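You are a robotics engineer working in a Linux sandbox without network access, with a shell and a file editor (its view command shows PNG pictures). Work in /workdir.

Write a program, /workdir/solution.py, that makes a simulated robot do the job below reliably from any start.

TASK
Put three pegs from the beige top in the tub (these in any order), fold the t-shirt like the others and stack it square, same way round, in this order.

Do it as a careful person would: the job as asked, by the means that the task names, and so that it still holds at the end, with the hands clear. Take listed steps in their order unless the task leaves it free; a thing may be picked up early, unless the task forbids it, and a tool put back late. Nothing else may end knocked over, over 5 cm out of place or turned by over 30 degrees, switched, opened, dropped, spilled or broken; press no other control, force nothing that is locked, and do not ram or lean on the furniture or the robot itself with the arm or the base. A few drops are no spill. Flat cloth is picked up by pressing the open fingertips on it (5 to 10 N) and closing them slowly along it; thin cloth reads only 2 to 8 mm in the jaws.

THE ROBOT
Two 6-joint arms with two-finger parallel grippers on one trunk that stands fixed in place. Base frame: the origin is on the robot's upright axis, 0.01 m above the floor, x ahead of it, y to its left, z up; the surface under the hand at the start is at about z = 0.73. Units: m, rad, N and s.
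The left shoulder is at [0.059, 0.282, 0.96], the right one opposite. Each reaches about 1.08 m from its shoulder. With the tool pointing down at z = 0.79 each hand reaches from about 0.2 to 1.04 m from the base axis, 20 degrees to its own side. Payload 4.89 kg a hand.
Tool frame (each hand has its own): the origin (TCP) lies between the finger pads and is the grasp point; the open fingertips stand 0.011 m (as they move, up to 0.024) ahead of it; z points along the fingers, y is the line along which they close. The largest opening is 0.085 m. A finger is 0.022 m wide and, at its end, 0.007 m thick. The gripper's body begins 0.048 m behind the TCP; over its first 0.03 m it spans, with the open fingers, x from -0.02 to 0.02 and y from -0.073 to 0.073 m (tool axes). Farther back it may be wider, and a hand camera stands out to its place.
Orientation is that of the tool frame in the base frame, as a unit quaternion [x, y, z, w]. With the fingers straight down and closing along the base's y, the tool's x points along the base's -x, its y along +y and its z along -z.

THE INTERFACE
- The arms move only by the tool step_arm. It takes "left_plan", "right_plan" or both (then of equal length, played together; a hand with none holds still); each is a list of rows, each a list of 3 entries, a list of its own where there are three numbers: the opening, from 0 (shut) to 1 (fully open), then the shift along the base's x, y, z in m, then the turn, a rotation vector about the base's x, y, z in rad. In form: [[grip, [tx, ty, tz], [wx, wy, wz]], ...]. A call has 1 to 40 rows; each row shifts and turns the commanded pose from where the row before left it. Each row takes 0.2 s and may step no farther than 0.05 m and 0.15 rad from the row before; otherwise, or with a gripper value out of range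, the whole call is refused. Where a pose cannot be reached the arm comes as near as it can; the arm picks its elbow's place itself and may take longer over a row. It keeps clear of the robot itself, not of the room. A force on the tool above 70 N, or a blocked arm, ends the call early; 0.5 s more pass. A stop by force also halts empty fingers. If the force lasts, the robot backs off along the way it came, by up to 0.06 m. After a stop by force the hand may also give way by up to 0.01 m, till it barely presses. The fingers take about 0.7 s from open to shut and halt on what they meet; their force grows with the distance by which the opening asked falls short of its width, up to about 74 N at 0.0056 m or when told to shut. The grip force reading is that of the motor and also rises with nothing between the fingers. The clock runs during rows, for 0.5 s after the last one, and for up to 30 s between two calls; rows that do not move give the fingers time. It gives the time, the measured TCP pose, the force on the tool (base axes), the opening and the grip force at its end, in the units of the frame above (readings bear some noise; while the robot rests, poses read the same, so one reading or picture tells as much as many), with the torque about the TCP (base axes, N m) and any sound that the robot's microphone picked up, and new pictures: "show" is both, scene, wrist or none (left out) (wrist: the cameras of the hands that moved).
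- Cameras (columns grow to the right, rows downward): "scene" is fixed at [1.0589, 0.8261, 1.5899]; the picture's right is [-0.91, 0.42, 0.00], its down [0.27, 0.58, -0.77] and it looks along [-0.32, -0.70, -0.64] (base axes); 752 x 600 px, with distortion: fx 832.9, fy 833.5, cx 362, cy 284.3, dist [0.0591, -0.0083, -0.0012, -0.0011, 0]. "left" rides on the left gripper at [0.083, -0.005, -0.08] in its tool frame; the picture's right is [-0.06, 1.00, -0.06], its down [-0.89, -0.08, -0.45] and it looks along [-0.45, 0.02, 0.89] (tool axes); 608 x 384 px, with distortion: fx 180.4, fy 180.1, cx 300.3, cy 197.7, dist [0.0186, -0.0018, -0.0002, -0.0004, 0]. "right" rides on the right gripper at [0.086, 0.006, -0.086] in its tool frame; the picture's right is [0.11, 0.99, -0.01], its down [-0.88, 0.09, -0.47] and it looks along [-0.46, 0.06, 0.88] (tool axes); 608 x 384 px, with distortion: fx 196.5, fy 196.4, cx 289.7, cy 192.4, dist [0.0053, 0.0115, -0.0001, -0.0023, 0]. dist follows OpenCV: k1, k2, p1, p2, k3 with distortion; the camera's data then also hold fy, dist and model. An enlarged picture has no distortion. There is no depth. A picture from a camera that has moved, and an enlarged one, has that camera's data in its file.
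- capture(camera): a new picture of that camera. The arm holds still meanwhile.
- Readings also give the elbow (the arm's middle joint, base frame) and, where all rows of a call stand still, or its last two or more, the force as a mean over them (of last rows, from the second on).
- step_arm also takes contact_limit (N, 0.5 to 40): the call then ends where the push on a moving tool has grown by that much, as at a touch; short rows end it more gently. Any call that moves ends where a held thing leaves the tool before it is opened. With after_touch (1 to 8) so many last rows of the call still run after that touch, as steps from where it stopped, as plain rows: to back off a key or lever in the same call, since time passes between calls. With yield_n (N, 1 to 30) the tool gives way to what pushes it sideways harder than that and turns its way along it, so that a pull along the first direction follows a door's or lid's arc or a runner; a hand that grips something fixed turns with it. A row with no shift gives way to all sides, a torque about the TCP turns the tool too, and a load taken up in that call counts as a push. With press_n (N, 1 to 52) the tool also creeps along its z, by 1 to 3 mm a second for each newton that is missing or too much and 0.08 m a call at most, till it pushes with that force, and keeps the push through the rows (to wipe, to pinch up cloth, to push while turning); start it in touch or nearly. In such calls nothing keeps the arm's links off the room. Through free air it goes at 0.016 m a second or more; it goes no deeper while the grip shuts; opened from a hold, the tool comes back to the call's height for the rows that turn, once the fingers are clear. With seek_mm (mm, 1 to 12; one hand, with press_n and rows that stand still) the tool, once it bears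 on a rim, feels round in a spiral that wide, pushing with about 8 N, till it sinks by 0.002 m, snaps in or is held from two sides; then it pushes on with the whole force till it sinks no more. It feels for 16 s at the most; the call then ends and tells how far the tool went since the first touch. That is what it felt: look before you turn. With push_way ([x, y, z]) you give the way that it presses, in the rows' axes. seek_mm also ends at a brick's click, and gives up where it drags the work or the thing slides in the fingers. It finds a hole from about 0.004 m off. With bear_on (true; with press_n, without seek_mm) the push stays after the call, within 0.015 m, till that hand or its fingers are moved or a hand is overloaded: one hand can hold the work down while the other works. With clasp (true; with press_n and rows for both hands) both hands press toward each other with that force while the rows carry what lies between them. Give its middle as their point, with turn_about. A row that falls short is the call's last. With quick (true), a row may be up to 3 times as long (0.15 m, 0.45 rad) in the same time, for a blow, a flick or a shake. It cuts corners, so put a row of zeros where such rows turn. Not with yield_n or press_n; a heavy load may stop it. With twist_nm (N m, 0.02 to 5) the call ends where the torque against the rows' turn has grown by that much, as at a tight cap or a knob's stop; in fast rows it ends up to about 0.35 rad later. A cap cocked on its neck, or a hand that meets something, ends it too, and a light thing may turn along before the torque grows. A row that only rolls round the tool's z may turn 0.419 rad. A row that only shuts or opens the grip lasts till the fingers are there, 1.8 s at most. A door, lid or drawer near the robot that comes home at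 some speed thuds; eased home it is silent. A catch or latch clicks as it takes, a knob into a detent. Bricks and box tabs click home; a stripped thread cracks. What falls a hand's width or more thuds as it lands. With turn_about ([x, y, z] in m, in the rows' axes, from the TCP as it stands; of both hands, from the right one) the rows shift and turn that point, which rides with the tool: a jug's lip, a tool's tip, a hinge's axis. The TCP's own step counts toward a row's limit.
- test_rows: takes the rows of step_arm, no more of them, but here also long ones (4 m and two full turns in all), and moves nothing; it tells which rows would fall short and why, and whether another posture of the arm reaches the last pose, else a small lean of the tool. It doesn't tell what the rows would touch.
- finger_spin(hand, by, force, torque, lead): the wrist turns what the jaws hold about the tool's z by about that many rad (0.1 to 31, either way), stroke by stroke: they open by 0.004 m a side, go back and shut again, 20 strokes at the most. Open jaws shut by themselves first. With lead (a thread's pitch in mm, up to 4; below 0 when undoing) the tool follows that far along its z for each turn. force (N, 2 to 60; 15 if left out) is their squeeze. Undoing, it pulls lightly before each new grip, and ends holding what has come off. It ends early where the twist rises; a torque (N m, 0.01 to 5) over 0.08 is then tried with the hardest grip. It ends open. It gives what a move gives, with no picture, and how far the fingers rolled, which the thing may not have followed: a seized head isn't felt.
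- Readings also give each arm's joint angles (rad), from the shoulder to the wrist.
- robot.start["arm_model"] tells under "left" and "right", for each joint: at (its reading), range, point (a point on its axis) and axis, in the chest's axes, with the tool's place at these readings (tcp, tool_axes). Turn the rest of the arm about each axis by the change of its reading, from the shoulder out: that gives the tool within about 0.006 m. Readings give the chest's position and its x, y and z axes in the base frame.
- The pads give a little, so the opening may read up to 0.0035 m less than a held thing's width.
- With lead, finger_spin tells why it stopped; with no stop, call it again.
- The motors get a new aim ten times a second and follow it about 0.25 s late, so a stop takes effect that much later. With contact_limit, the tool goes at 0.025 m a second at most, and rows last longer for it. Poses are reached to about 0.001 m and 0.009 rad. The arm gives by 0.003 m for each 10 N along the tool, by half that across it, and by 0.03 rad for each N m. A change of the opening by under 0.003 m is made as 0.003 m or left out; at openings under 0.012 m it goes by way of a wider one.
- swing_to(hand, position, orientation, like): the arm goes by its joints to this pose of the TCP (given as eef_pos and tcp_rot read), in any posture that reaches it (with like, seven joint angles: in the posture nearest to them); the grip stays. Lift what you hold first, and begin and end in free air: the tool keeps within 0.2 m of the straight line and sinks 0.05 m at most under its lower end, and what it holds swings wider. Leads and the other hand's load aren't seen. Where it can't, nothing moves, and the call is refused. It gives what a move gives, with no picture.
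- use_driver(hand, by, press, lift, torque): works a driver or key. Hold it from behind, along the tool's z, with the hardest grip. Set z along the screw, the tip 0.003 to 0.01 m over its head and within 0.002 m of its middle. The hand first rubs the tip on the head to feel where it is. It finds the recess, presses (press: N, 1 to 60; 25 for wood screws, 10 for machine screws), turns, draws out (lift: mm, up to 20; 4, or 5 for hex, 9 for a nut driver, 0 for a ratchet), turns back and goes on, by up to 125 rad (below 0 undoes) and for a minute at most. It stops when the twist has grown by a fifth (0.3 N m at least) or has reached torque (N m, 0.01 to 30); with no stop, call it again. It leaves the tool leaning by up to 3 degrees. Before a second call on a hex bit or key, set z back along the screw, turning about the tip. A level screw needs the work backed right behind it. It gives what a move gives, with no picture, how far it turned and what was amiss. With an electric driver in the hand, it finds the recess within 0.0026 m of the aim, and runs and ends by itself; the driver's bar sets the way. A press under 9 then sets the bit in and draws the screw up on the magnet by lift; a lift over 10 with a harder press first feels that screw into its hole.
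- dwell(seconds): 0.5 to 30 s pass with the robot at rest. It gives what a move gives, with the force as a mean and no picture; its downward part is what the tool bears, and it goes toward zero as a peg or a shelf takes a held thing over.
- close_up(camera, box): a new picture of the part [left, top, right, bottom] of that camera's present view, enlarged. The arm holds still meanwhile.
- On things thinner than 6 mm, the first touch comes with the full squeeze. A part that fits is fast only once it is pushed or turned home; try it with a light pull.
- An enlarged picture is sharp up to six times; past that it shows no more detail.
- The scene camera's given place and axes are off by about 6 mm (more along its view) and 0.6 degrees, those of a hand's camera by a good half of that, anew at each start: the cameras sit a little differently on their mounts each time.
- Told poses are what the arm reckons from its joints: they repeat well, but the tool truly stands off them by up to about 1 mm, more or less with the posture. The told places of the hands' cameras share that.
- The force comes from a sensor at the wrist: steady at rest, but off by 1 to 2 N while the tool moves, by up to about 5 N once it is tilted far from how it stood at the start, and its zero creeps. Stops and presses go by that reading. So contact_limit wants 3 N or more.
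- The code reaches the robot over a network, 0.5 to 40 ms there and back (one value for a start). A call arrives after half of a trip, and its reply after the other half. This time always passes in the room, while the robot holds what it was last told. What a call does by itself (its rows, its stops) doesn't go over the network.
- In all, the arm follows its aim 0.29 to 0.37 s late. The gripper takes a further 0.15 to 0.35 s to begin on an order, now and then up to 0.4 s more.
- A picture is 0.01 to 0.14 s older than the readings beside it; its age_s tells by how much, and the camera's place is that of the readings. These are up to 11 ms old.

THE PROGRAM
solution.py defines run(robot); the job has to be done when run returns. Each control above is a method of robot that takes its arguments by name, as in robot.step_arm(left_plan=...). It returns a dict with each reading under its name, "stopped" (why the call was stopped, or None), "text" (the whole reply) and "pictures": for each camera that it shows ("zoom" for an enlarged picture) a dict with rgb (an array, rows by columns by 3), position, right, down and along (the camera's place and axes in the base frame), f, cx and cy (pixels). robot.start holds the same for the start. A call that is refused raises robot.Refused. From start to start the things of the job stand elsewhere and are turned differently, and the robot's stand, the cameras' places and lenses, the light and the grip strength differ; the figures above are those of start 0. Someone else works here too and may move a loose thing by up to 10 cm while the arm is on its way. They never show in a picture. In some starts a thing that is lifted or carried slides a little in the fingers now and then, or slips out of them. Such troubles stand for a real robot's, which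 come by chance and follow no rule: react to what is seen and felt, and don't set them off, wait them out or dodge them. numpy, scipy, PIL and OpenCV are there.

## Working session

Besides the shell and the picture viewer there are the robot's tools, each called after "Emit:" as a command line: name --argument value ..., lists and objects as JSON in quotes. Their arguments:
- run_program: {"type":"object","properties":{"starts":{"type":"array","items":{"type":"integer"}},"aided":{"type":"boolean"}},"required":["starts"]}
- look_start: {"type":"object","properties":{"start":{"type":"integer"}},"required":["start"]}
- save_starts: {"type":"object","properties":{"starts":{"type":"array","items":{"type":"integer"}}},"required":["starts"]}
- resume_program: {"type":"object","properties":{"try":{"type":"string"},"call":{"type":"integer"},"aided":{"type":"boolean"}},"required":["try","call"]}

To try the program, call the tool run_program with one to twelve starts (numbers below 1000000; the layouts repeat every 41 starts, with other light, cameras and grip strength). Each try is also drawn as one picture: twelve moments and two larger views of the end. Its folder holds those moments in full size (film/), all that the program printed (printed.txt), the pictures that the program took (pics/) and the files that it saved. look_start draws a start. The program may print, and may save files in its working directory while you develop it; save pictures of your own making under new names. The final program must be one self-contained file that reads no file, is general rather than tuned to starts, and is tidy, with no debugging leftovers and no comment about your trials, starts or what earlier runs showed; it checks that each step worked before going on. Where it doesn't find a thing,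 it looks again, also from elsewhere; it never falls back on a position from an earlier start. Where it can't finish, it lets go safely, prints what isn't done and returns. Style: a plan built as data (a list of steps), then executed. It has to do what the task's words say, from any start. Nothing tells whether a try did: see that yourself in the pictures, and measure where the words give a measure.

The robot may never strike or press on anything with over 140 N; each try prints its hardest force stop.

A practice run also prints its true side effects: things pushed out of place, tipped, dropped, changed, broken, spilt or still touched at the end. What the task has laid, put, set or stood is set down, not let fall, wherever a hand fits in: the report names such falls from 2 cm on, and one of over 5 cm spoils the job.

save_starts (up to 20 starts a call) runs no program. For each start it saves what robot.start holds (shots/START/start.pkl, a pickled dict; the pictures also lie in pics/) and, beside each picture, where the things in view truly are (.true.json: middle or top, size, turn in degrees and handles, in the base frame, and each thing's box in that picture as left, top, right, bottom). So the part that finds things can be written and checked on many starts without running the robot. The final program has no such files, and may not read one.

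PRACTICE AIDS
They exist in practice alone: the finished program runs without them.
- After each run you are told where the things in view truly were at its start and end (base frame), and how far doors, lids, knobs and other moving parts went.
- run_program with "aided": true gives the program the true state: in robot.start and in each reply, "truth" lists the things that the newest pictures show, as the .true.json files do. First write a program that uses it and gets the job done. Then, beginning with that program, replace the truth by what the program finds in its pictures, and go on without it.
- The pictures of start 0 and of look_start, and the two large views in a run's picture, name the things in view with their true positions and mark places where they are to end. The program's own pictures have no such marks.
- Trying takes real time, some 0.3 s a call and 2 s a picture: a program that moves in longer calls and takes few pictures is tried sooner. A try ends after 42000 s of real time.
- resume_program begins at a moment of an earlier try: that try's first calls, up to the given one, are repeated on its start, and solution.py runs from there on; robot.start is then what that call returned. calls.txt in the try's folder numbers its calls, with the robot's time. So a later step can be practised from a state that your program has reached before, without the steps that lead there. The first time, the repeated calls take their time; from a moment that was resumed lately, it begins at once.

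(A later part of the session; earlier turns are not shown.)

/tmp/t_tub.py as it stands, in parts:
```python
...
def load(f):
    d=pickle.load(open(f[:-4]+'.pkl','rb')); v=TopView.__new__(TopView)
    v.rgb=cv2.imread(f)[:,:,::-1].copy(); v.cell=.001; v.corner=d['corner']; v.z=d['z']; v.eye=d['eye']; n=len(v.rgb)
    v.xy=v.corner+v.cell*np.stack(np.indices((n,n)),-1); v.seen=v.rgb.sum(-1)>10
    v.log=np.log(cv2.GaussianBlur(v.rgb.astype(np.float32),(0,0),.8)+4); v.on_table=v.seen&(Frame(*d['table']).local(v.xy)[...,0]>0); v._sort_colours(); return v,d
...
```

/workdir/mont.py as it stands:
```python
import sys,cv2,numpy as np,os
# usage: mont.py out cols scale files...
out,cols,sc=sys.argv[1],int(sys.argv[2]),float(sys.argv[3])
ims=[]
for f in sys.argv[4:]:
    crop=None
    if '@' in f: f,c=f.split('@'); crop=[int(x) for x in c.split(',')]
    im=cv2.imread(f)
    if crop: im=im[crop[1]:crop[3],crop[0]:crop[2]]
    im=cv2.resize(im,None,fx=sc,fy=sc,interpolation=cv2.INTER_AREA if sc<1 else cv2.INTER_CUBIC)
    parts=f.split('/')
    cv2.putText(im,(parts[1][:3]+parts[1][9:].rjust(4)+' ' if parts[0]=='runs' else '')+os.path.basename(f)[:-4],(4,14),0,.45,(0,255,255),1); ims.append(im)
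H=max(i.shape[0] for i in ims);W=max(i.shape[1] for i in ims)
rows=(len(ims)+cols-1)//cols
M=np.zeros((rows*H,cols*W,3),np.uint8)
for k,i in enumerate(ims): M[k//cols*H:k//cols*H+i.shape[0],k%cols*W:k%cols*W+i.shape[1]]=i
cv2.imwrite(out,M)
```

Emit:
run_program --starts '[30,31,32,33,34,35,36,37,38,39,40]' --aided false

```text
start 30: the program ran to its end; ended at 453 s after 214 calls; force stops 0; side effects: none; picture: runs/116_start30/film.png
truly, at the start (base frame, m): peg middle [0.761, -0.061, 0.741], turned -97.0 degrees; shirt tub top [0.871, 0.052, 0.74], turned -99.0 degrees; peg middle [0.714, 0.001, 0.741], turned -101.0 degrees; peg middle [0.775, 0.129, 0.741], turned -40.0 degrees; striped t-shirt middle [0.834, -0.242, 0.74], its own corners (two of the hem, then the upper outer ends) [[0.701, -0.213, 0.759], [0.65, -0.372, 0.741], [0.92, -0.449, 0.739], [0.92, -0.031, 0.74]], the middle of its top edge [0.994, -0.24, 0.738], 100% lying open; folded blue t-shirt middle [0.783, -0.582, 0.766]; folded green t-shirt middle [0.792, -0.582, 0.746]; tub middle [0.871, 0.052, 0.751], turned -99.0 degrees
truly, at the end (base frame, m): peg middle [0.892, 0.048, 0.745], turned -100.0 degrees; shirt tub top [0.871, 0.052, 0.74], turned -99.0 degrees; peg middle [0.875, 0.053, 0.745], turned -100.0 degrees; peg middle [0.85, 0.056, 0.745], turned -99.0 degrees; striped t-shirt middle [0.776, -0.594, 0.788], its own corners (two of the hem, then the upper outer ends) [[0.803, -0.531, 0.786], [0.849, -0.562, 0.785], [0.827, -0.616, 0.786], [0.782, -0.604, 0.779]], the middle of its top edge [0.837, -0.534, 0.777], 27% lying open
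The shirt is stacked, its edges within 7 mm of the pile's.

start 31: the program ran to its end; ended at 343 s after 179 calls; force stops 0; side effects: none; picture: runs/116_start31/film.png
truly, at the start (base frame, m): peg middle [0.756, -0.069, 0.752], turned -97.0 degrees; shirt tub top [0.893, 0.03, 0.75], turned -84.0 degrees; peg middle [0.794, 0.071, 0.752], turned -95.0 degrees; peg middle [0.719, 0.004, 0.752], turned -96.0 degrees; striped t-shirt middle [0.829, -0.264, 0.749], its own corners (two of the hem, then the upper outer ends) [[0.656, -0.118, 0.748], [0.639, -0.386, 0.751], [0.904, -0.478, 0.749], [0.93, -0.061, 0.75]], the middle of its top edge [0.99, -0.274, 0.748], 100% lying open; folded blue t-shirt middle [0.749, -0.593, 0.775]; folded green t-shirt middle [0.757, -0.595, 0.756]
truly, at the end (base frame, m): peg middle [0.918, 0.033, 0.756], turned -84.0 degrees; shirt tub top [0.894, 0.03, 0.75], turned -84.0 degrees; peg middle [0.899, 0.03, 0.756], turned -85.0 degrees; peg middle [0.873, 0.029, 0.756], turned -84.0 degrees; striped t-shirt middle [0.737, -0.597, 0.798], its own corners (two of the hem, then the upper outer ends) [[0.78, -0.535, 0.796], [0.808, -0.575, 0.796], [0.744, -0.57, 0.793], [0.776, -0.622, 0.8]], the middle of its top edge [0.815, -0.556, 0.787], 28% lying open; folded blue t-shirt middle [0.748, -0.593, 0.775]
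The shirt is stacked, its edges within 11 mm of the pile's.

start 32: the program ran to its end; ended at 374 s after 200 calls; force stops 0; side effects: none; picture: runs/116_start32/film.png
truly, at the start (base frame, m): peg middle [0.774, 0.022, 0.747], turned -84.0 degrees; shirt tub top [0.872, 0.072, 0.746], turned -97.0 degrees; peg middle [0.762, 0.131, 0.747], turned -63.0 degrees; peg middle [0.727, 0.019, 0.747], turned -89.0 degrees; striped t-shirt middle [0.855, -0.224, 0.746], its own corners (two of the hem, then the upper outer ends) [[0.662, -0.12, 0.749], [0.755, -0.303, 0.766], [0.943, -0.428, 0.743], [0.925, -0.011, 0.745]], the middle of its top edge [1.008, -0.216, 0.743], 93% lying open; folded blue t-shirt middle [0.806, -0.535, 0.771]; folded green t-shirt middle [0.802, -0.542, 0.751]; tub middle [0.872, 0.072, 0.758], turned -97.0 degrees
truly, at the end (base frame, m): peg middle [0.895, 0.068, 0.751], turned -98.0 degrees; shirt tub top [0.872, 0.072, 0.746], turned -97.0 degrees; peg middle [0.874, 0.074, 0.751], turned -98.0 degrees; peg middle [0.851, 0.074, 0.751], turned -98.0 degrees; striped t-shirt middle [0.804, -0.525, 0.796], its own corners (two of the hem, then the upper outer ends) [[0.846, -0.608, 0.792], [0.797, -0.609, 0.792], [0.813, -0.54, 0.785], [0.777, -0.528, 0.796]], the middle of its top edge [0.806, -0.602, 0.796], 27% lying open
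The shirt is stacked, its edges within 7 mm of the pile's.

start 33: the program ran to its end; ended at 359 s after 172 calls; force stops 0; side effects: none; picture: runs/116_start33/film.png
truly, at the start (base frame, m): peg middle [0.693, 0.196, 0.737], turned -97.0 degrees; shirt tub top [0.877, 0.205, 0.736], turned -85.0 degrees; peg middle [0.738, 0.075, 0.737], turned -79.0 degrees; peg middle [0.761, 0.257, 0.737], turned -93.0 degrees; striped t-shirt middle [0.864, -0.093, 0.735], its own corners (two of the hem, then the upper outer ends) [[0.665, 0.015, 0.735], [0.702, -0.251, 0.737], [0.98, -0.289, 0.736], [0.923, 0.126, 0.736]], the middle of its top edge [1.024, -0.071, 0.734], 100% lying open; folded blue t-shirt middle [0.895, -0.448, 0.762]; folded green t-shirt middle [0.897, -0.456, 0.742]; tub middle [0.877, 0.205, 0.747], turned -85.0 degrees
truly, at the end (base frame, m): peg middle [0.903, 0.206, 0.741], turned -85.0 degrees; shirt tub top [0.881, 0.206, 0.736], turned -85.0 degrees; peg middle [0.881, 0.203, 0.741], turned -85.0 degrees; peg middle [0.859, 0.203, 0.741], turned -86.0 degrees; striped t-shirt middle [0.887, -0.447, 0.787], its own corners (two of the hem, then the upper outer ends) [[0.981, -0.465, 0.79], [0.946, -0.49, 0.783], [0.906, -0.468, 0.778], [0.873, -0.481, 0.785]], the middle of its top edge [0.96, -0.482, 0.8], 26% lying open
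The shirt is stacked, its edges within 3 mm of the pile's.

start 34: the program ran to its end; ended at 378 s after 207 calls; force stops 0; side effects: none; picture: runs/116_start34/film.png
truly, at the start (base frame, m): peg middle [0.728, 0.03, 0.754], turned -116.0 degrees; shirt tub top [0.864, 0.077, 0.753], turned -106.0 degrees; peg middle [0.808, -0.036, 0.754], turned -117.0 degrees; peg middle [0.794, 0.138, 0.754], turned -119.0 degrees; striped t-shirt middle [0.834, -0.215, 0.752], its own corners (two of the hem, then the upper outer ends) [[0.653, -0.08, 0.752], [0.652, -0.349, 0.754], [0.921, -0.425, 0.753], [0.923, -0.006, 0.753]], the middle of its top edge [0.995, -0.216, 0.751], 100% lying open; tub middle [0.864, 0.077, 0.765], turned -106.0 degrees
truly, at the end (base frame, m): peg middle [0.889, 0.07, 0.758], turned -106.0 degrees; shirt tub top [0.864, 0.077, 0.753], turned -106.0 degrees; peg middle [0.869, 0.077, 0.758], turned -106.0 degrees; peg middle [0.845, 0.084, 0.758], turned -106.0 degrees; striped t-shirt middle [0.836, -0.544, 0.804], its own corners (two of the hem, then the upper outer ends) [[0.852, -0.612, 0.8], [0.812, -0.632, 0.803], [0.876, -0.546, 0.798], [0.793, -0.56, 0.804]], the middle of its top edge [0.838, -0.628, 0.806], 25% lying open; folded blue t-shirt middle [0.831, -0.548, 0.778]; folded green t-shirt middle [0.825, -0.554, 0.759]
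Stopped: the shirt cannot be seen. Not done: make sure that it lies square.

start 35: the program ran to its end; ended at 396 s after 194 calls; force stops 0; side effects: none; picture: runs/116_start35/film.png
truly, at the start (base frame, m): peg middle [0.766, -0.055, 0.741], turned -91.0 degrees; shirt tub top [0.873, -0.017, 0.74], turned -110.0 degrees; peg middle [0.702, -0.091, 0.741], turned -124.0 degrees; peg middle [0.78, 0.047, 0.741], turned -84.0 degrees; striped t-shirt middle [0.804, -0.309, 0.739], its own corners (two of the hem, then the upper outer ends) [[0.634, -0.159, 0.738], [0.712, -0.339, 0.742], [0.866, -0.527, 0.738], [0.91, -0.111, 0.74]], the middle of its top edge [0.961, -0.327, 0.738], 100% lying open; folded blue t-shirt middle [0.738, -0.656, 0.765]; folded green t-shirt middle [0.739, -0.664, 0.746]; tub middle [0.873, -0.017, 0.751], turned -110.0 degrees
truly, at the end (base frame, m): peg middle [0.898, -0.024, 0.745], turned -111.0 degrees; shirt tub top [0.873, -0.017, 0.74], turned -110.0 degrees; peg middle [0.881, -0.016, 0.745], turned -111.0 degrees; peg middle [0.857, -0.007, 0.745], turned -110.0 degrees; striped t-shirt middle [0.728, -0.652, 0.792], its own corners (two of the hem, then the upper outer ends) [[0.804, -0.684, 0.784], [0.773, -0.703, 0.79], [0.751, -0.655, 0.79], [0.715, -0.673, 0.795]], the middle of its top edge [0.787, -0.702, 0.797], 25% lying open
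The shirt is stacked, its edges within 6 mm of the pile's.

start 36: the program ran to its end; ended at 366 s after 187 calls; force stops 0; side effects: none; picture: runs/116_start36/film.png
truly, at the start (base frame, m): peg middle [0.662, -0.071, 0.736], turned -101.0 degrees; shirt tub top [0.869, -0.045, 0.736], turned -92.0 degrees; peg middle [0.744, -0.126, 0.736], turned -134.0 degrees; peg middle [0.78, 0.033, 0.736], turned -115.0 degrees; striped t-shirt middle [0.789, -0.335, 0.735], its own corners (two of the hem, then the upper outer ends) [[0.632, -0.175, 0.733], [0.59, -0.441, 0.735], [0.849, -0.553, 0.734], [0.908, -0.158, 0.737]], the middle of its top edge [0.946, -0.355, 0.733], 100% lying open; folded blue t-shirt middle [0.751, -0.675, 0.761]; tub middle [0.869, -0.045, 0.748], turned -92.0 degrees; folded green t-shirt middle [0.758, -0.678, 0.741]
truly, at the end (base frame, m): peg middle [0.899, -0.044, 0.741], turned -92.0 degrees; shirt tub top [0.87, -0.045, 0.736], turned -92.0 degrees; peg middle [0.874, -0.043, 0.741], turned -92.0 degrees; peg middle [0.849, -0.044, 0.741], turned -91.0 degrees; striped t-shirt middle [0.742, -0.678, 0.785], its own corners (two of the hem, then the upper outer ends) [[0.789, -0.614, 0.787], [0.817, -0.661, 0.784], [0.747, -0.626, 0.786], [0.764, -0.71, 0.791]], the middle of its top edge [0.818, -0.633, 0.774], 27% lying open
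The shirt is stacked, its edges within 15 mm of the pile's.

start 37: the program ran to its end; ended at 376 s after 194 calls; force stops 0; side effects: none; picture: runs/116_start37/film.png
truly, at the start (base frame, m): peg middle [0.697, 0.143, 0.744], turned -35.0 degrees; shirt tub top [0.879, 0.18, 0.743], turned -68.0 degrees; peg middle [0.752, 0.179, 0.744], turned -78.0 degrees; peg middle [0.767, 0.044, 0.744], turned -107.0 degrees; striped t-shirt middle [0.87, -0.125, 0.743], its own corners (two of the hem, then the upper outer ends) [[0.796, -0.116, 0.765], [0.698, -0.272, 0.745], [0.975, -0.321, 0.741], [0.93, 0.095, 0.742]], the middle of its top edge [1.025, -0.105, 0.741], 96% lying open; tub middle [0.879, 0.18, 0.755], turned -68.0 degrees; folded blue t-shirt middle [0.777, -0.443, 0.768]; folded green t-shirt middle [0.784, -0.446, 0.748]
truly, at the end (base frame, m): peg middle [0.902, 0.19, 0.748], turned -68.0 degrees; shirt tub top [0.879, 0.18, 0.743], turned -68.0 degrees; peg middle [0.882, 0.181, 0.748], turned -68.0 degrees; peg middle [0.86, 0.172, 0.748], turned -68.0 degrees; striped t-shirt middle [0.771, -0.45, 0.793], its own corners (two of the hem, then the upper outer ends) [[0.838, -0.365, 0.796], [0.849, -0.435, 0.792], [0.791, -0.468, 0.786], [0.777, -0.481, 0.792]], the middle of its top edge [0.84, -0.417, 0.798], 25% lying open; folded blue t-shirt middle [0.776, -0.443, 0.767]; folded green t-shirt middle [0.784, -0.446, 0.748]
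The shirt is stacked, its edges within 4 mm of the pile's.

start 38: the program ran to its end; ended at 355 s after 179 calls; force stops 0; side effects: none; picture: runs/116_start38/film.png
truly, at the start (base frame, m): peg middle [0.722, 0.17, 0.735], turned -75.0 degrees; shirt tub top [0.813, 0.311, 0.734], turned -72.0 degrees; peg middle [0.716, 0.365, 0.735], turned -82.0 degrees; peg middle [0.643, 0.258, 0.735], turned -68.0 degrees; striped t-shirt middle [0.859, 0.021, 0.733], its own corners (two of the hem, then the upper outer ends) [[0.647, 0.102, 0.732], [0.72, -0.157, 0.735], [1.0, -0.156, 0.733], [0.887, 0.246, 0.734]], the middle of its top edge [1.014, 0.065, 0.732], 100% lying open; tub middle [0.813, 0.311, 0.745], turned -72.0 degrees; folded blue t-shirt middle [0.913, -0.307, 0.759]; folded green t-shirt middle [0.919, -0.302, 0.74]
truly, at the end (base frame, m): peg middle [0.837, 0.319, 0.739], turned -72.0 degrees; shirt tub top [0.813, 0.311, 0.734], turned -72.0 degrees; peg middle [0.818, 0.315, 0.739], turned -72.0 degrees; peg middle [0.794, 0.305, 0.739], turned -71.0 degrees; striped t-shirt middle [0.913, -0.325, 0.782], its own corners (two of the hem, then the upper outer ends) [[0.903, -0.254, 0.782], [0.953, -0.251, 0.779], [0.932, -0.311, 0.779], [0.953, -0.324, 0.783]], the middle of its top edge [0.929, -0.235, 0.782], 27% lying open
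The shirt is stacked, its edges within 4 mm of the pile's.

start 39: the program ran to its end; ended at 340 s after 180 calls; force stops 0; side effects: none; picture: runs/116_start39/film.png
truly, at the start (base frame, m): peg middle [0.745, -0.013, 0.75], turned -121.0 degrees; shirt tub top [0.893, -0.061, 0.75], turned -112.0 degrees; peg middle [0.778, -0.162, 0.75], turned -114.0 degrees; peg middle [0.794, -0.005, 0.75], turned -92.0 degrees; striped t-shirt middle [0.794, -0.346, 0.749], its own corners (two of the hem, then the upper outer ends) [[0.631, -0.188, 0.748], [0.716, -0.362, 0.759], [0.845, -0.567, 0.748], [0.91, -0.155, 0.749]], the middle of its top edge [0.95, -0.373, 0.747], 99% lying open; folded blue t-shirt middle [0.739, -0.709, 0.775]; folded green t-shirt middle [0.743, -0.716, 0.755]
truly, at the end (base frame, m): peg middle [0.916, -0.07, 0.754], turned -112.0 degrees; shirt tub top [0.893, -0.061, 0.75], turned -112.0 degrees; peg middle [0.898, -0.061, 0.754], turned -112.0 degrees; peg middle [0.875, -0.052, 0.754], turned -112.0 degrees; striped t-shirt middle [0.737, -0.706, 0.8], its own corners (two of the hem, then the upper outer ends) [[0.825, -0.69, 0.799], [0.802, -0.739, 0.796], [0.771, -0.681, 0.8], [0.739, -0.751, 0.8]], the middle of its top edge [0.822, -0.732, 0.802], 27% lying open
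The shirt is stacked, its edges within 12 mm of the pile's.

start 40: the program ran to its end; ended at 421 s after 200 calls; force stops 0; side effects: none; picture: runs/116_start40/film.png
truly, at the start (base frame, m): peg middle [0.724, 0.136, 0.741], turned -97.0 degrees; shirt tub top [0.874, 0.165, 0.74], turned -81.0 degrees; peg middle [0.772, 0.195, 0.741], turned -72.0 degrees; peg middle [0.778, 0.091, 0.741], turned -119.0 degrees; striped t-shirt middle [0.866, -0.133, 0.739], its own corners (two of the hem, then the upper outer ends) [[0.667, -0.027, 0.738], [0.782, -0.135, 0.751], [0.974, -0.335, 0.739], [0.925, 0.08, 0.738]], the middle of its top edge [1.023, -0.119, 0.738], 97% lying open; folded blue t-shirt middle [0.768, -0.435, 0.765]; folded green t-shirt middle [0.775, -0.44, 0.746]
truly, at the end (base frame, m): peg middle [0.901, 0.167, 0.745], turned -82.0 degrees; shirt tub top [0.875, 0.165, 0.74], turned -81.0 degrees; peg middle [0.879, 0.165, 0.745], turned -82.0 degrees; peg middle [0.856, 0.162, 0.745], turned -83.0 degrees; striped t-shirt middle [0.76, -0.437, 0.793], its own corners (two of the hem, then the upper outer ends) [[0.84, -0.403, 0.787], [0.845, -0.463, 0.785], [0.754, -0.462, 0.782], [0.754, -0.41, 0.784]], the middle of its top edge [0.839, -0.442, 0.784], 24% lying open; folded blue t-shirt middle [0.767, -0.435, 0.765]; folded green t-shirt middle [0.774, -0.44, 0.746]
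The shirt is stacked, its edges within 4 mm of the pile's.
```

```bash
cd /workdir; ls runs/116_start34/pics | grep png | tail -9; rm -f pics/m0.png pics/m1.png; python3 mont.py pics/m0.png 4 0.7 $(for d in runs/116_*; do ls $d/pics/*zoom*.png | tail -1; done); python3 mont.py pics/m1.png 3 0.8 $(ls runs/116_start34/pics/*.png | tail -6); python3 -c "
from PIL import Image
print(Image.open('pics/m0.png').size, Image.open('pics/m1.png').size)"
```

```text
205_zoom.png
207_zoom.png
213_zoom.png
232_zoom.png
234_right.png
237_right.png
239_right.png
241_right.png
243_right.png
(1704, 807) (1458, 614)
```

View /workdir/pics/m0.png

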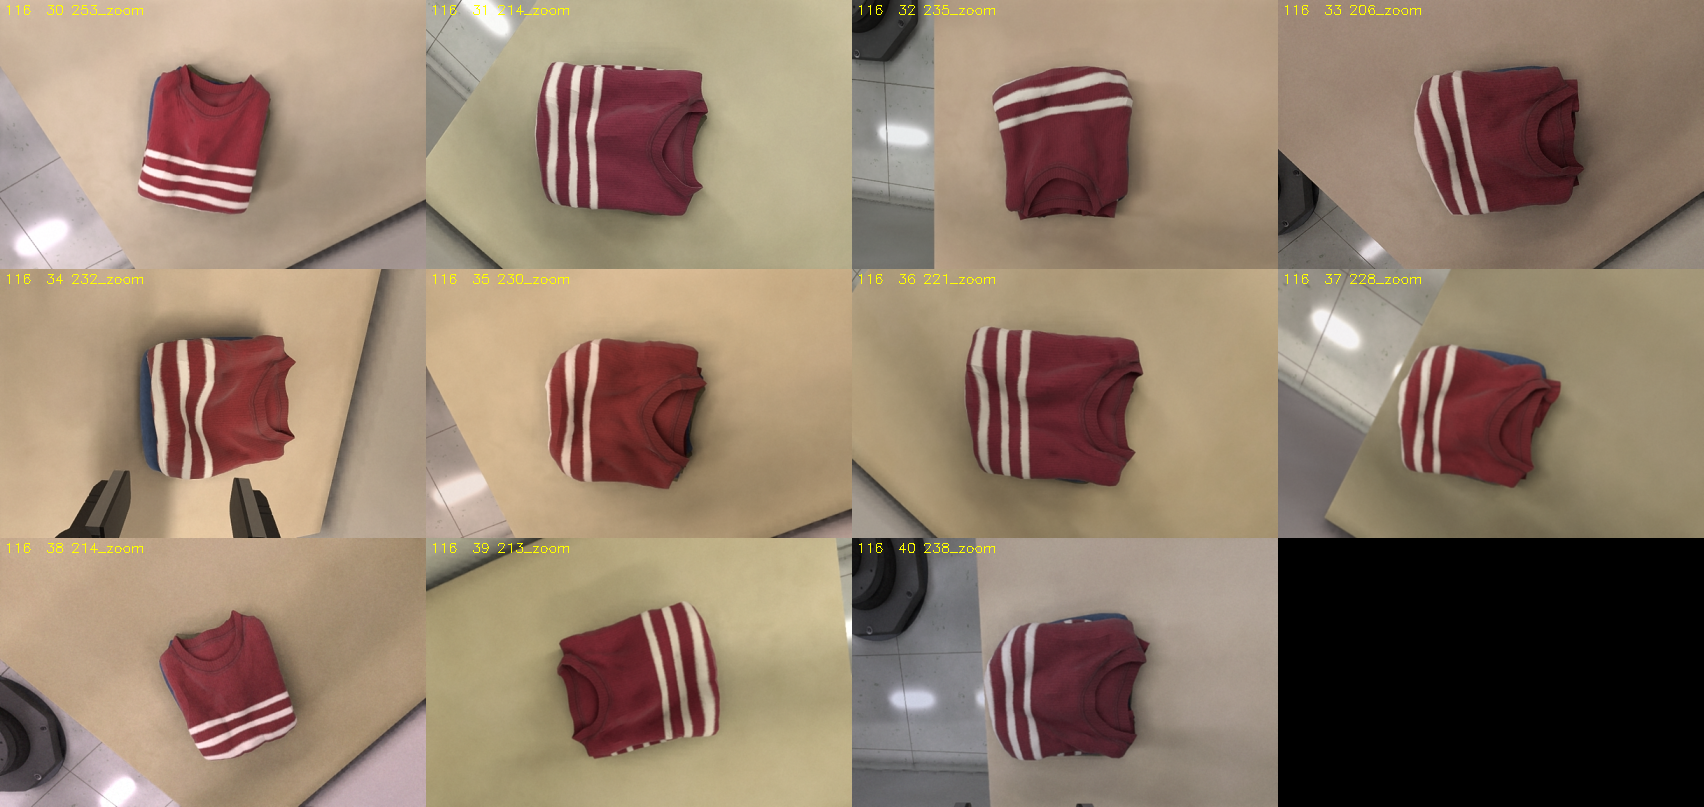

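View /workdir/pics/m1.png

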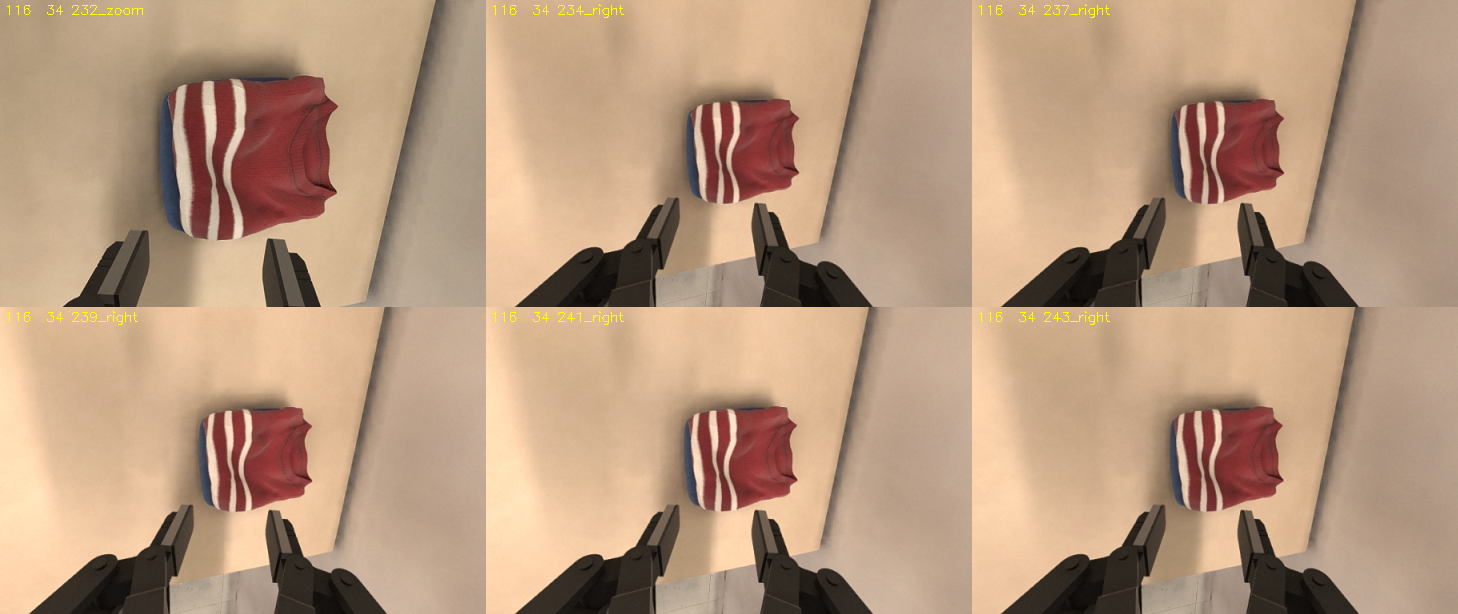

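```bash
cd /workdir && tail -26 runs/116_start34/calls.txt | cut -c1-160 | tr '\n' ';'; echo; for n in 232_zoom 234_right 237_right 239_right 243_right; do python3 -c "
import json,numpy as np; j=json.load(open('runs/116_start34/pics/$n.json')); print('$n',*[np.round(j[k],3) for k in ('position','right','along')])"; done; ls runs/116_start34/film; rm -f pics/m0.png; python3 mont.py pics/m0.png 4 0.6 $(ls runs/116_start34/film/*.png | tail -4)
```

```text
182 345.2 s test_rows;183 345.2 s test_rows;184 345.2 s test_rows;185 345.2 s test_rows;186 345.2 s test_rows;187 345.2 s test_rows;188 350.8 s step_arm;189 352.5 s step_arm;190 354.7 s step_arm;191 361.8 s step_arm;192 366.2 s step_arm;193 368.7 s step_arm;194 371.3 s step_arm;195 372.1 s step_arm;196 372.1 s close_up;197 373.1 s step_arm;198 373.1 s capture;199 374.0 s step_arm;200 374.0 s capture;201 374.9 s step_arm;202 374.9 s capture;203 375.8 s step_arm;204 375.8 s capture;205 376.7 s step_arm;206 376.7 s capture;207 377.5 s step_arm;
232_zoom [ 0.9   -0.42   1.052] [-0.011 -0.942  0.337] [-0.274 -0.321 -0.906]
234_right [ 0.898 -0.423  1.054] [-0.019 -0.944  0.329] [-0.27  -0.312 -0.911]
237_right [ 0.899 -0.425  1.053] [-0.019 -0.944  0.33 ] [-0.271 -0.313 -0.91 ]
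239_right [ 0.898 -0.428  1.055] [-0.022 -0.947  0.32 ] [-0.264 -0.303 -0.916]
243_right [ 0.897 -0.432  1.058] [-0.032 -0.95   0.31 ] [-0.26  -0.292 -0.921]
00_0s.png
01_18s.png
02_49s.png
03_72s.png
04_98s.png
05_116s.png
06_150s.png
07_178s.png
08_227s.png
09_269s.png
10_337s.png
11_378s.png
```

View /workdir/pics/m0.png

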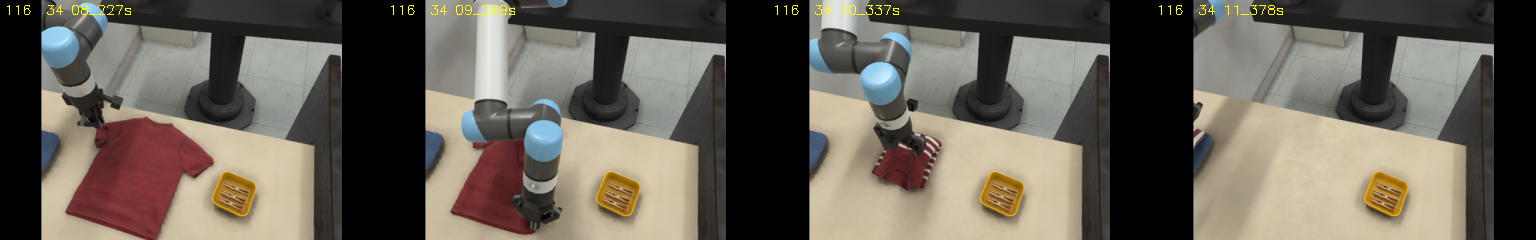

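```bash
cd /workdir && md5sum solution.py old/final_116.py && wc -l solution.py src/*.py && cat src/c_arms.py
```

```text
74cd29b3ffb2aa369d06b44f44cbfd7c  solution.py
74cd29b3ffb2aa369d06b44f44cbfd7c  old/final_116.py
  1394 solution.py
   177 src/a_geom.py
   358 src/b_see.py
   171 src/c_arms.py
   705 src/d_job.py
  2805 total


# ---------------------------------------------------------------- the arms

class Arms:
    """Moves the hands through poses and takes pictures with their cameras."""

    def __init__(self, robot):
        self.robot, self.reading = robot, robot.start
        self.asked_gap = {hand: min(self.gap(hand), OPEN) for hand in HANDS}
        self.mounts = {hand: Mount(self.raw_picture(hand), *self.tool(hand)) for hand in HANDS}
        self.fence = None       # the table's end by the wall; u points away from the wall

    def tool(self, hand):
        return (np.array(self.reading[hand + "_eef_pos"]),
                Rotation.from_quat(self.reading[hand + "_tcp_rot"]))

    def pose(self, hand):
        return pose_of(*self.tool(hand))

    def gap(self, hand):
        return self.reading[hand + "_finger_gap"]

    def raw_picture(self, hand):
        return self.robot.capture(camera=hand)["pictures"][hand]

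    def picture(self, hand, around=None, z=None):
        """What a hand's camera sees, enlarged round some points if they are given."""
        mount = self.mounts[hand]
        if around is None:
            return mount.corrected(self.raw_picture(hand))
        tcp, rotation = self.tool(hand)
        points = np.column_stack([around, np.full(len(around), z)])
        rays = (rotation.inv().apply(points - tcp) - mount.place) @ mount.axes.T
        pixels = mount.lens["f"] * rays[:, :2] / rays[:, 2:] + [mount.lens["cx"], mount.lens["cy"]]
        full = np.array([mount.columns, mount.rows])
        share = max(((np.ptp(pixels, axis=0) + 24) / full).max(), 0.25)
        if share > 0.85:
            return mount.corrected(self.raw_picture(hand))
        low = np.clip((pixels.min(0) + pixels.max(0) - share * full) / 2, 0, (1 - share) * full)
        box = [int(edge) for edge in (*low, *(low + share * full))]
        return mount.corrected(self.robot.close_up(camera=hand, box=box)["pictures"]["zoom"])

    def _play(self, rows, **options):
        """Plays rows; tells whether a touch that was asked for ended them."""
        self.reading = self.robot.step_arm(**{hand + "_plan": rows[hand] for hand in rows}, **options)
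        reason = self.reading["stopped"] or ""
        touched = "as was asked" in reason
        if reason and not touched and "left the tool" not in reason:
            raise Trouble("an arm met something in its way")
        return touched

    def _row(self, hand, shift=(0, 0, 0), turn=(0, 0, 0)):
        return [float(np.clip(self.asked_gap[hand] / OPEN, 0, 1)),
                [float(x) for x in shift], [float(x) for x in turn]]

    def _rows(self, hand, track):
        return [self._row(hand, tcp_of(b) - tcp_of(a), (attitude(b) * attitude(a).inv()).as_rotvec())
                for a, b in zip(track, track[1:])]

    def clear_of_wall(self, hand, tip, fingers):
        pan, out, _ = arm_shape(hand, tip, fingers)
        outermost = shoulder(hand)[:2] + (np.maximum(out, UPPER_ARM) * heading(pan)).T
        return self.fence is None or self.fence.local(outermost)[..., 0] > WALL_MARGIN

    def can_follow(self, hand, poses):
        if not all(self.clear_of_wall(hand, pose[:3], fingers_of(pose)) for pose in poses):
            return False
        rows = self._rows(hand, [*np.linspace(self.pose(hand), poses[0], 6), *poses[1:]])
        return "fall short" not in self.robot.test_rows(**{hand + "_plan": rows})["text"]

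    def follow(self, paths, speed=0.22, gap=None, **options):
        """Takes the hands in step through their poses; tells whether a touch ended the move."""
        hands, goals = list(paths), np.array(list(zip(*paths.values())))
        if gap is not None:
            self.asked_gap.update({hand: gap for hand in hands})
        while len(goals):
            track, legs = [np.array([self.pose(hand) for hand in hands])], [0]
            for leg, goal in enumerate(goals):
                shift = max(length(way[:3]) for way in goal - track[-1])
                turn = max(abs(way[3]) + length(way[4:]) for way in goal - track[-1])
                count = 1 + int(max(shift / (speed * ROW_TIME), turn / ROW_TURN))
                track.extend(np.linspace(track[-1], goal, count + 1)[1:])
                legs += [leg] * (count - 1) + [leg + 1]
            track = np.array(track[:MOST_ROWS + 1])
            rows = {hand: self._rows(hand, track[:, i]) for i, hand in enumerate(hands)}
            if self._play(rows, **options):
                return True
            off = np.linalg.norm(track[..., :3] - [self.pose(hand)[:3] for hand in hands], axis=-1).max(1)
            if self.reading["stopped"]:     # what was held is gone: the move goes on
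                goals = goals[legs[off.argmin()]:]
            elif off[-1] > 0.012:           # a pose is out of reach: on to the next one
                goals = goals[legs[max(off.argmin() - 1, 0)] + 1:]
            else:
                goals = goals[legs[len(track) - 1]:]
        return False

    def move(self, hand, *poses, **options):
        return self.follow({hand: poses}, **options)

    def set_jaws(self, hands, gap):
        self.asked_gap.update({hand: gap for hand in hands})
        self._play({hand: [self._row(hand)] for hand in hands})

    def open_while_moving(self, hand, pose, gap):
        """Opens the jaws in step with a short move, so that one finger can stay where it is."""
        rows = [self._row(hand), *self._rows(hand, np.linspace(self.pose(hand), pose, 7))]
        for index, row in enumerate(rows):
            row[0] = min((index + 2) / len(rows), 1.0) * gap / OPEN
        self.asked_gap[hand] = gap
        self._play({hand: rows})

    def press_and_shut(self, hands, force, toward):
        """Presses the open fingertips down; the finger on one side stays put and the other comes to it."""
        rows = {}
        for hand in hands:
            rows[hand] = [self._row(hand)] * 5
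            opening = self.asked_gap[hand]
            gaps, step = np.linspace(opening, 0, int(opening / 0.006) + 2, retstep=True)
            for gap in gaps[1:]:
                self.asked_gap[hand] = gap
                rows[hand].append(self._row(hand, (*(-step / 2 * toward), 0)))
            rows[hand] += [self._row(hand)] * 5
        self._play(rows, press_n=force, push_way=[0, 0, -1])

    def travel(self, hand, pose, clear_z, gap=None):
        """Takes one hand to a pose by a way no lower than clear_z, the other standing aside."""
        self.park(OTHER[hand], clear_z)
        self._hop(hand, pose, clear_z, gap)

    def park(self, hand, clear_z):
        rest = make_pose((0.5, {"left": 0.46, "right": -0.4}[hand]), 1.06, -SIDE[hand] * 0.8)
        if length(self.pose(hand)[:3] - rest[:3]) > 0.02:
            self._hop(hand, rest, clear_z, None)

    def _hop(self, hand, pose, clear_z, gap):
        ends = (self.pose(hand), pose)
        raised = [leaned(hand, shifted(end, z=clear_z - end[2])) for end in ends if end[2] < clear_z - 0.005]
        self.move(hand, *raised, pose, gap=gap)

    def viewpoint(self, points, z, hands=HANDS, above=None, yaws=None, lowest=0.2):
        """The hand and pose from which all points show, as nearly from above as can be."""
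        middle = np.mean(points, 0)
        above = middle if above is None else above
        rings = np.vstack([middle + share * (points - middle) for share in (1, 0.87, 0.74)])
        targets = np.column_stack([rings, np.full(len(rings), z)])
        best = (np.inf, None, None)
        for hand in hands:
            mount = self.mounts[hand]
            toward = Frame(above, bearing(above - shoulder(hand)[:2]))
            back, aside, height = (grid.ravel() for grid in np.meshgrid(
                np.arange(-0.03, 0.31, 0.03), [-0.05, 0, 0.05], np.arange(lowest, 0.58, 0.035)))
            eyes = np.column_stack([toward.at(-back, aside), z + height])
            price = 2 * np.hypot(back, aside) / height + height
            now = self.pose(hand)
            for yaw, out, over in product(np.radians(np.arange(-120, 121, 30)) if yaws is None else yaws,
                                          (-0.15, 0, 0.15, 0.3, 0.45), (-0.17, 0, 0.17)):
                lean = out * toward.u + over * toward.v
                tool = attitude(make_pose((0, 0), 0, yaw, lean)).as_matrix()
                tips = eyes + tool @ ([0, 0, TIP] - mount.place)
                hidden = ~mount.shows((targets - eyes[:, None]) @ tool @ mount.axes.T, 10)
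                cost = (price + 3 * hidden.sum(1) + 0.2 * np.linalg.norm(tips - now[:3], axis=1)
                        + 0.03 * abs(yaw - now[3]) + 0.1 * length(lean))
                cost[~((stretch(hand, tips, tool[:, 2]) < STRETCH - 0.01) & (tips[:, 2] > z + 0.085)
                       & self.clear_of_wall(hand, tips, tool[:, 2]))] = np.inf
                if cost.min() < best[0]:
                    tip = tips[cost.argmin()]
                    best = (cost.min(), hand, make_pose(tip, tip[2], yaw, lean))
        if best[1] is None:
            raise Trouble("no hand can get a view of the work")
        return best[1:]
```

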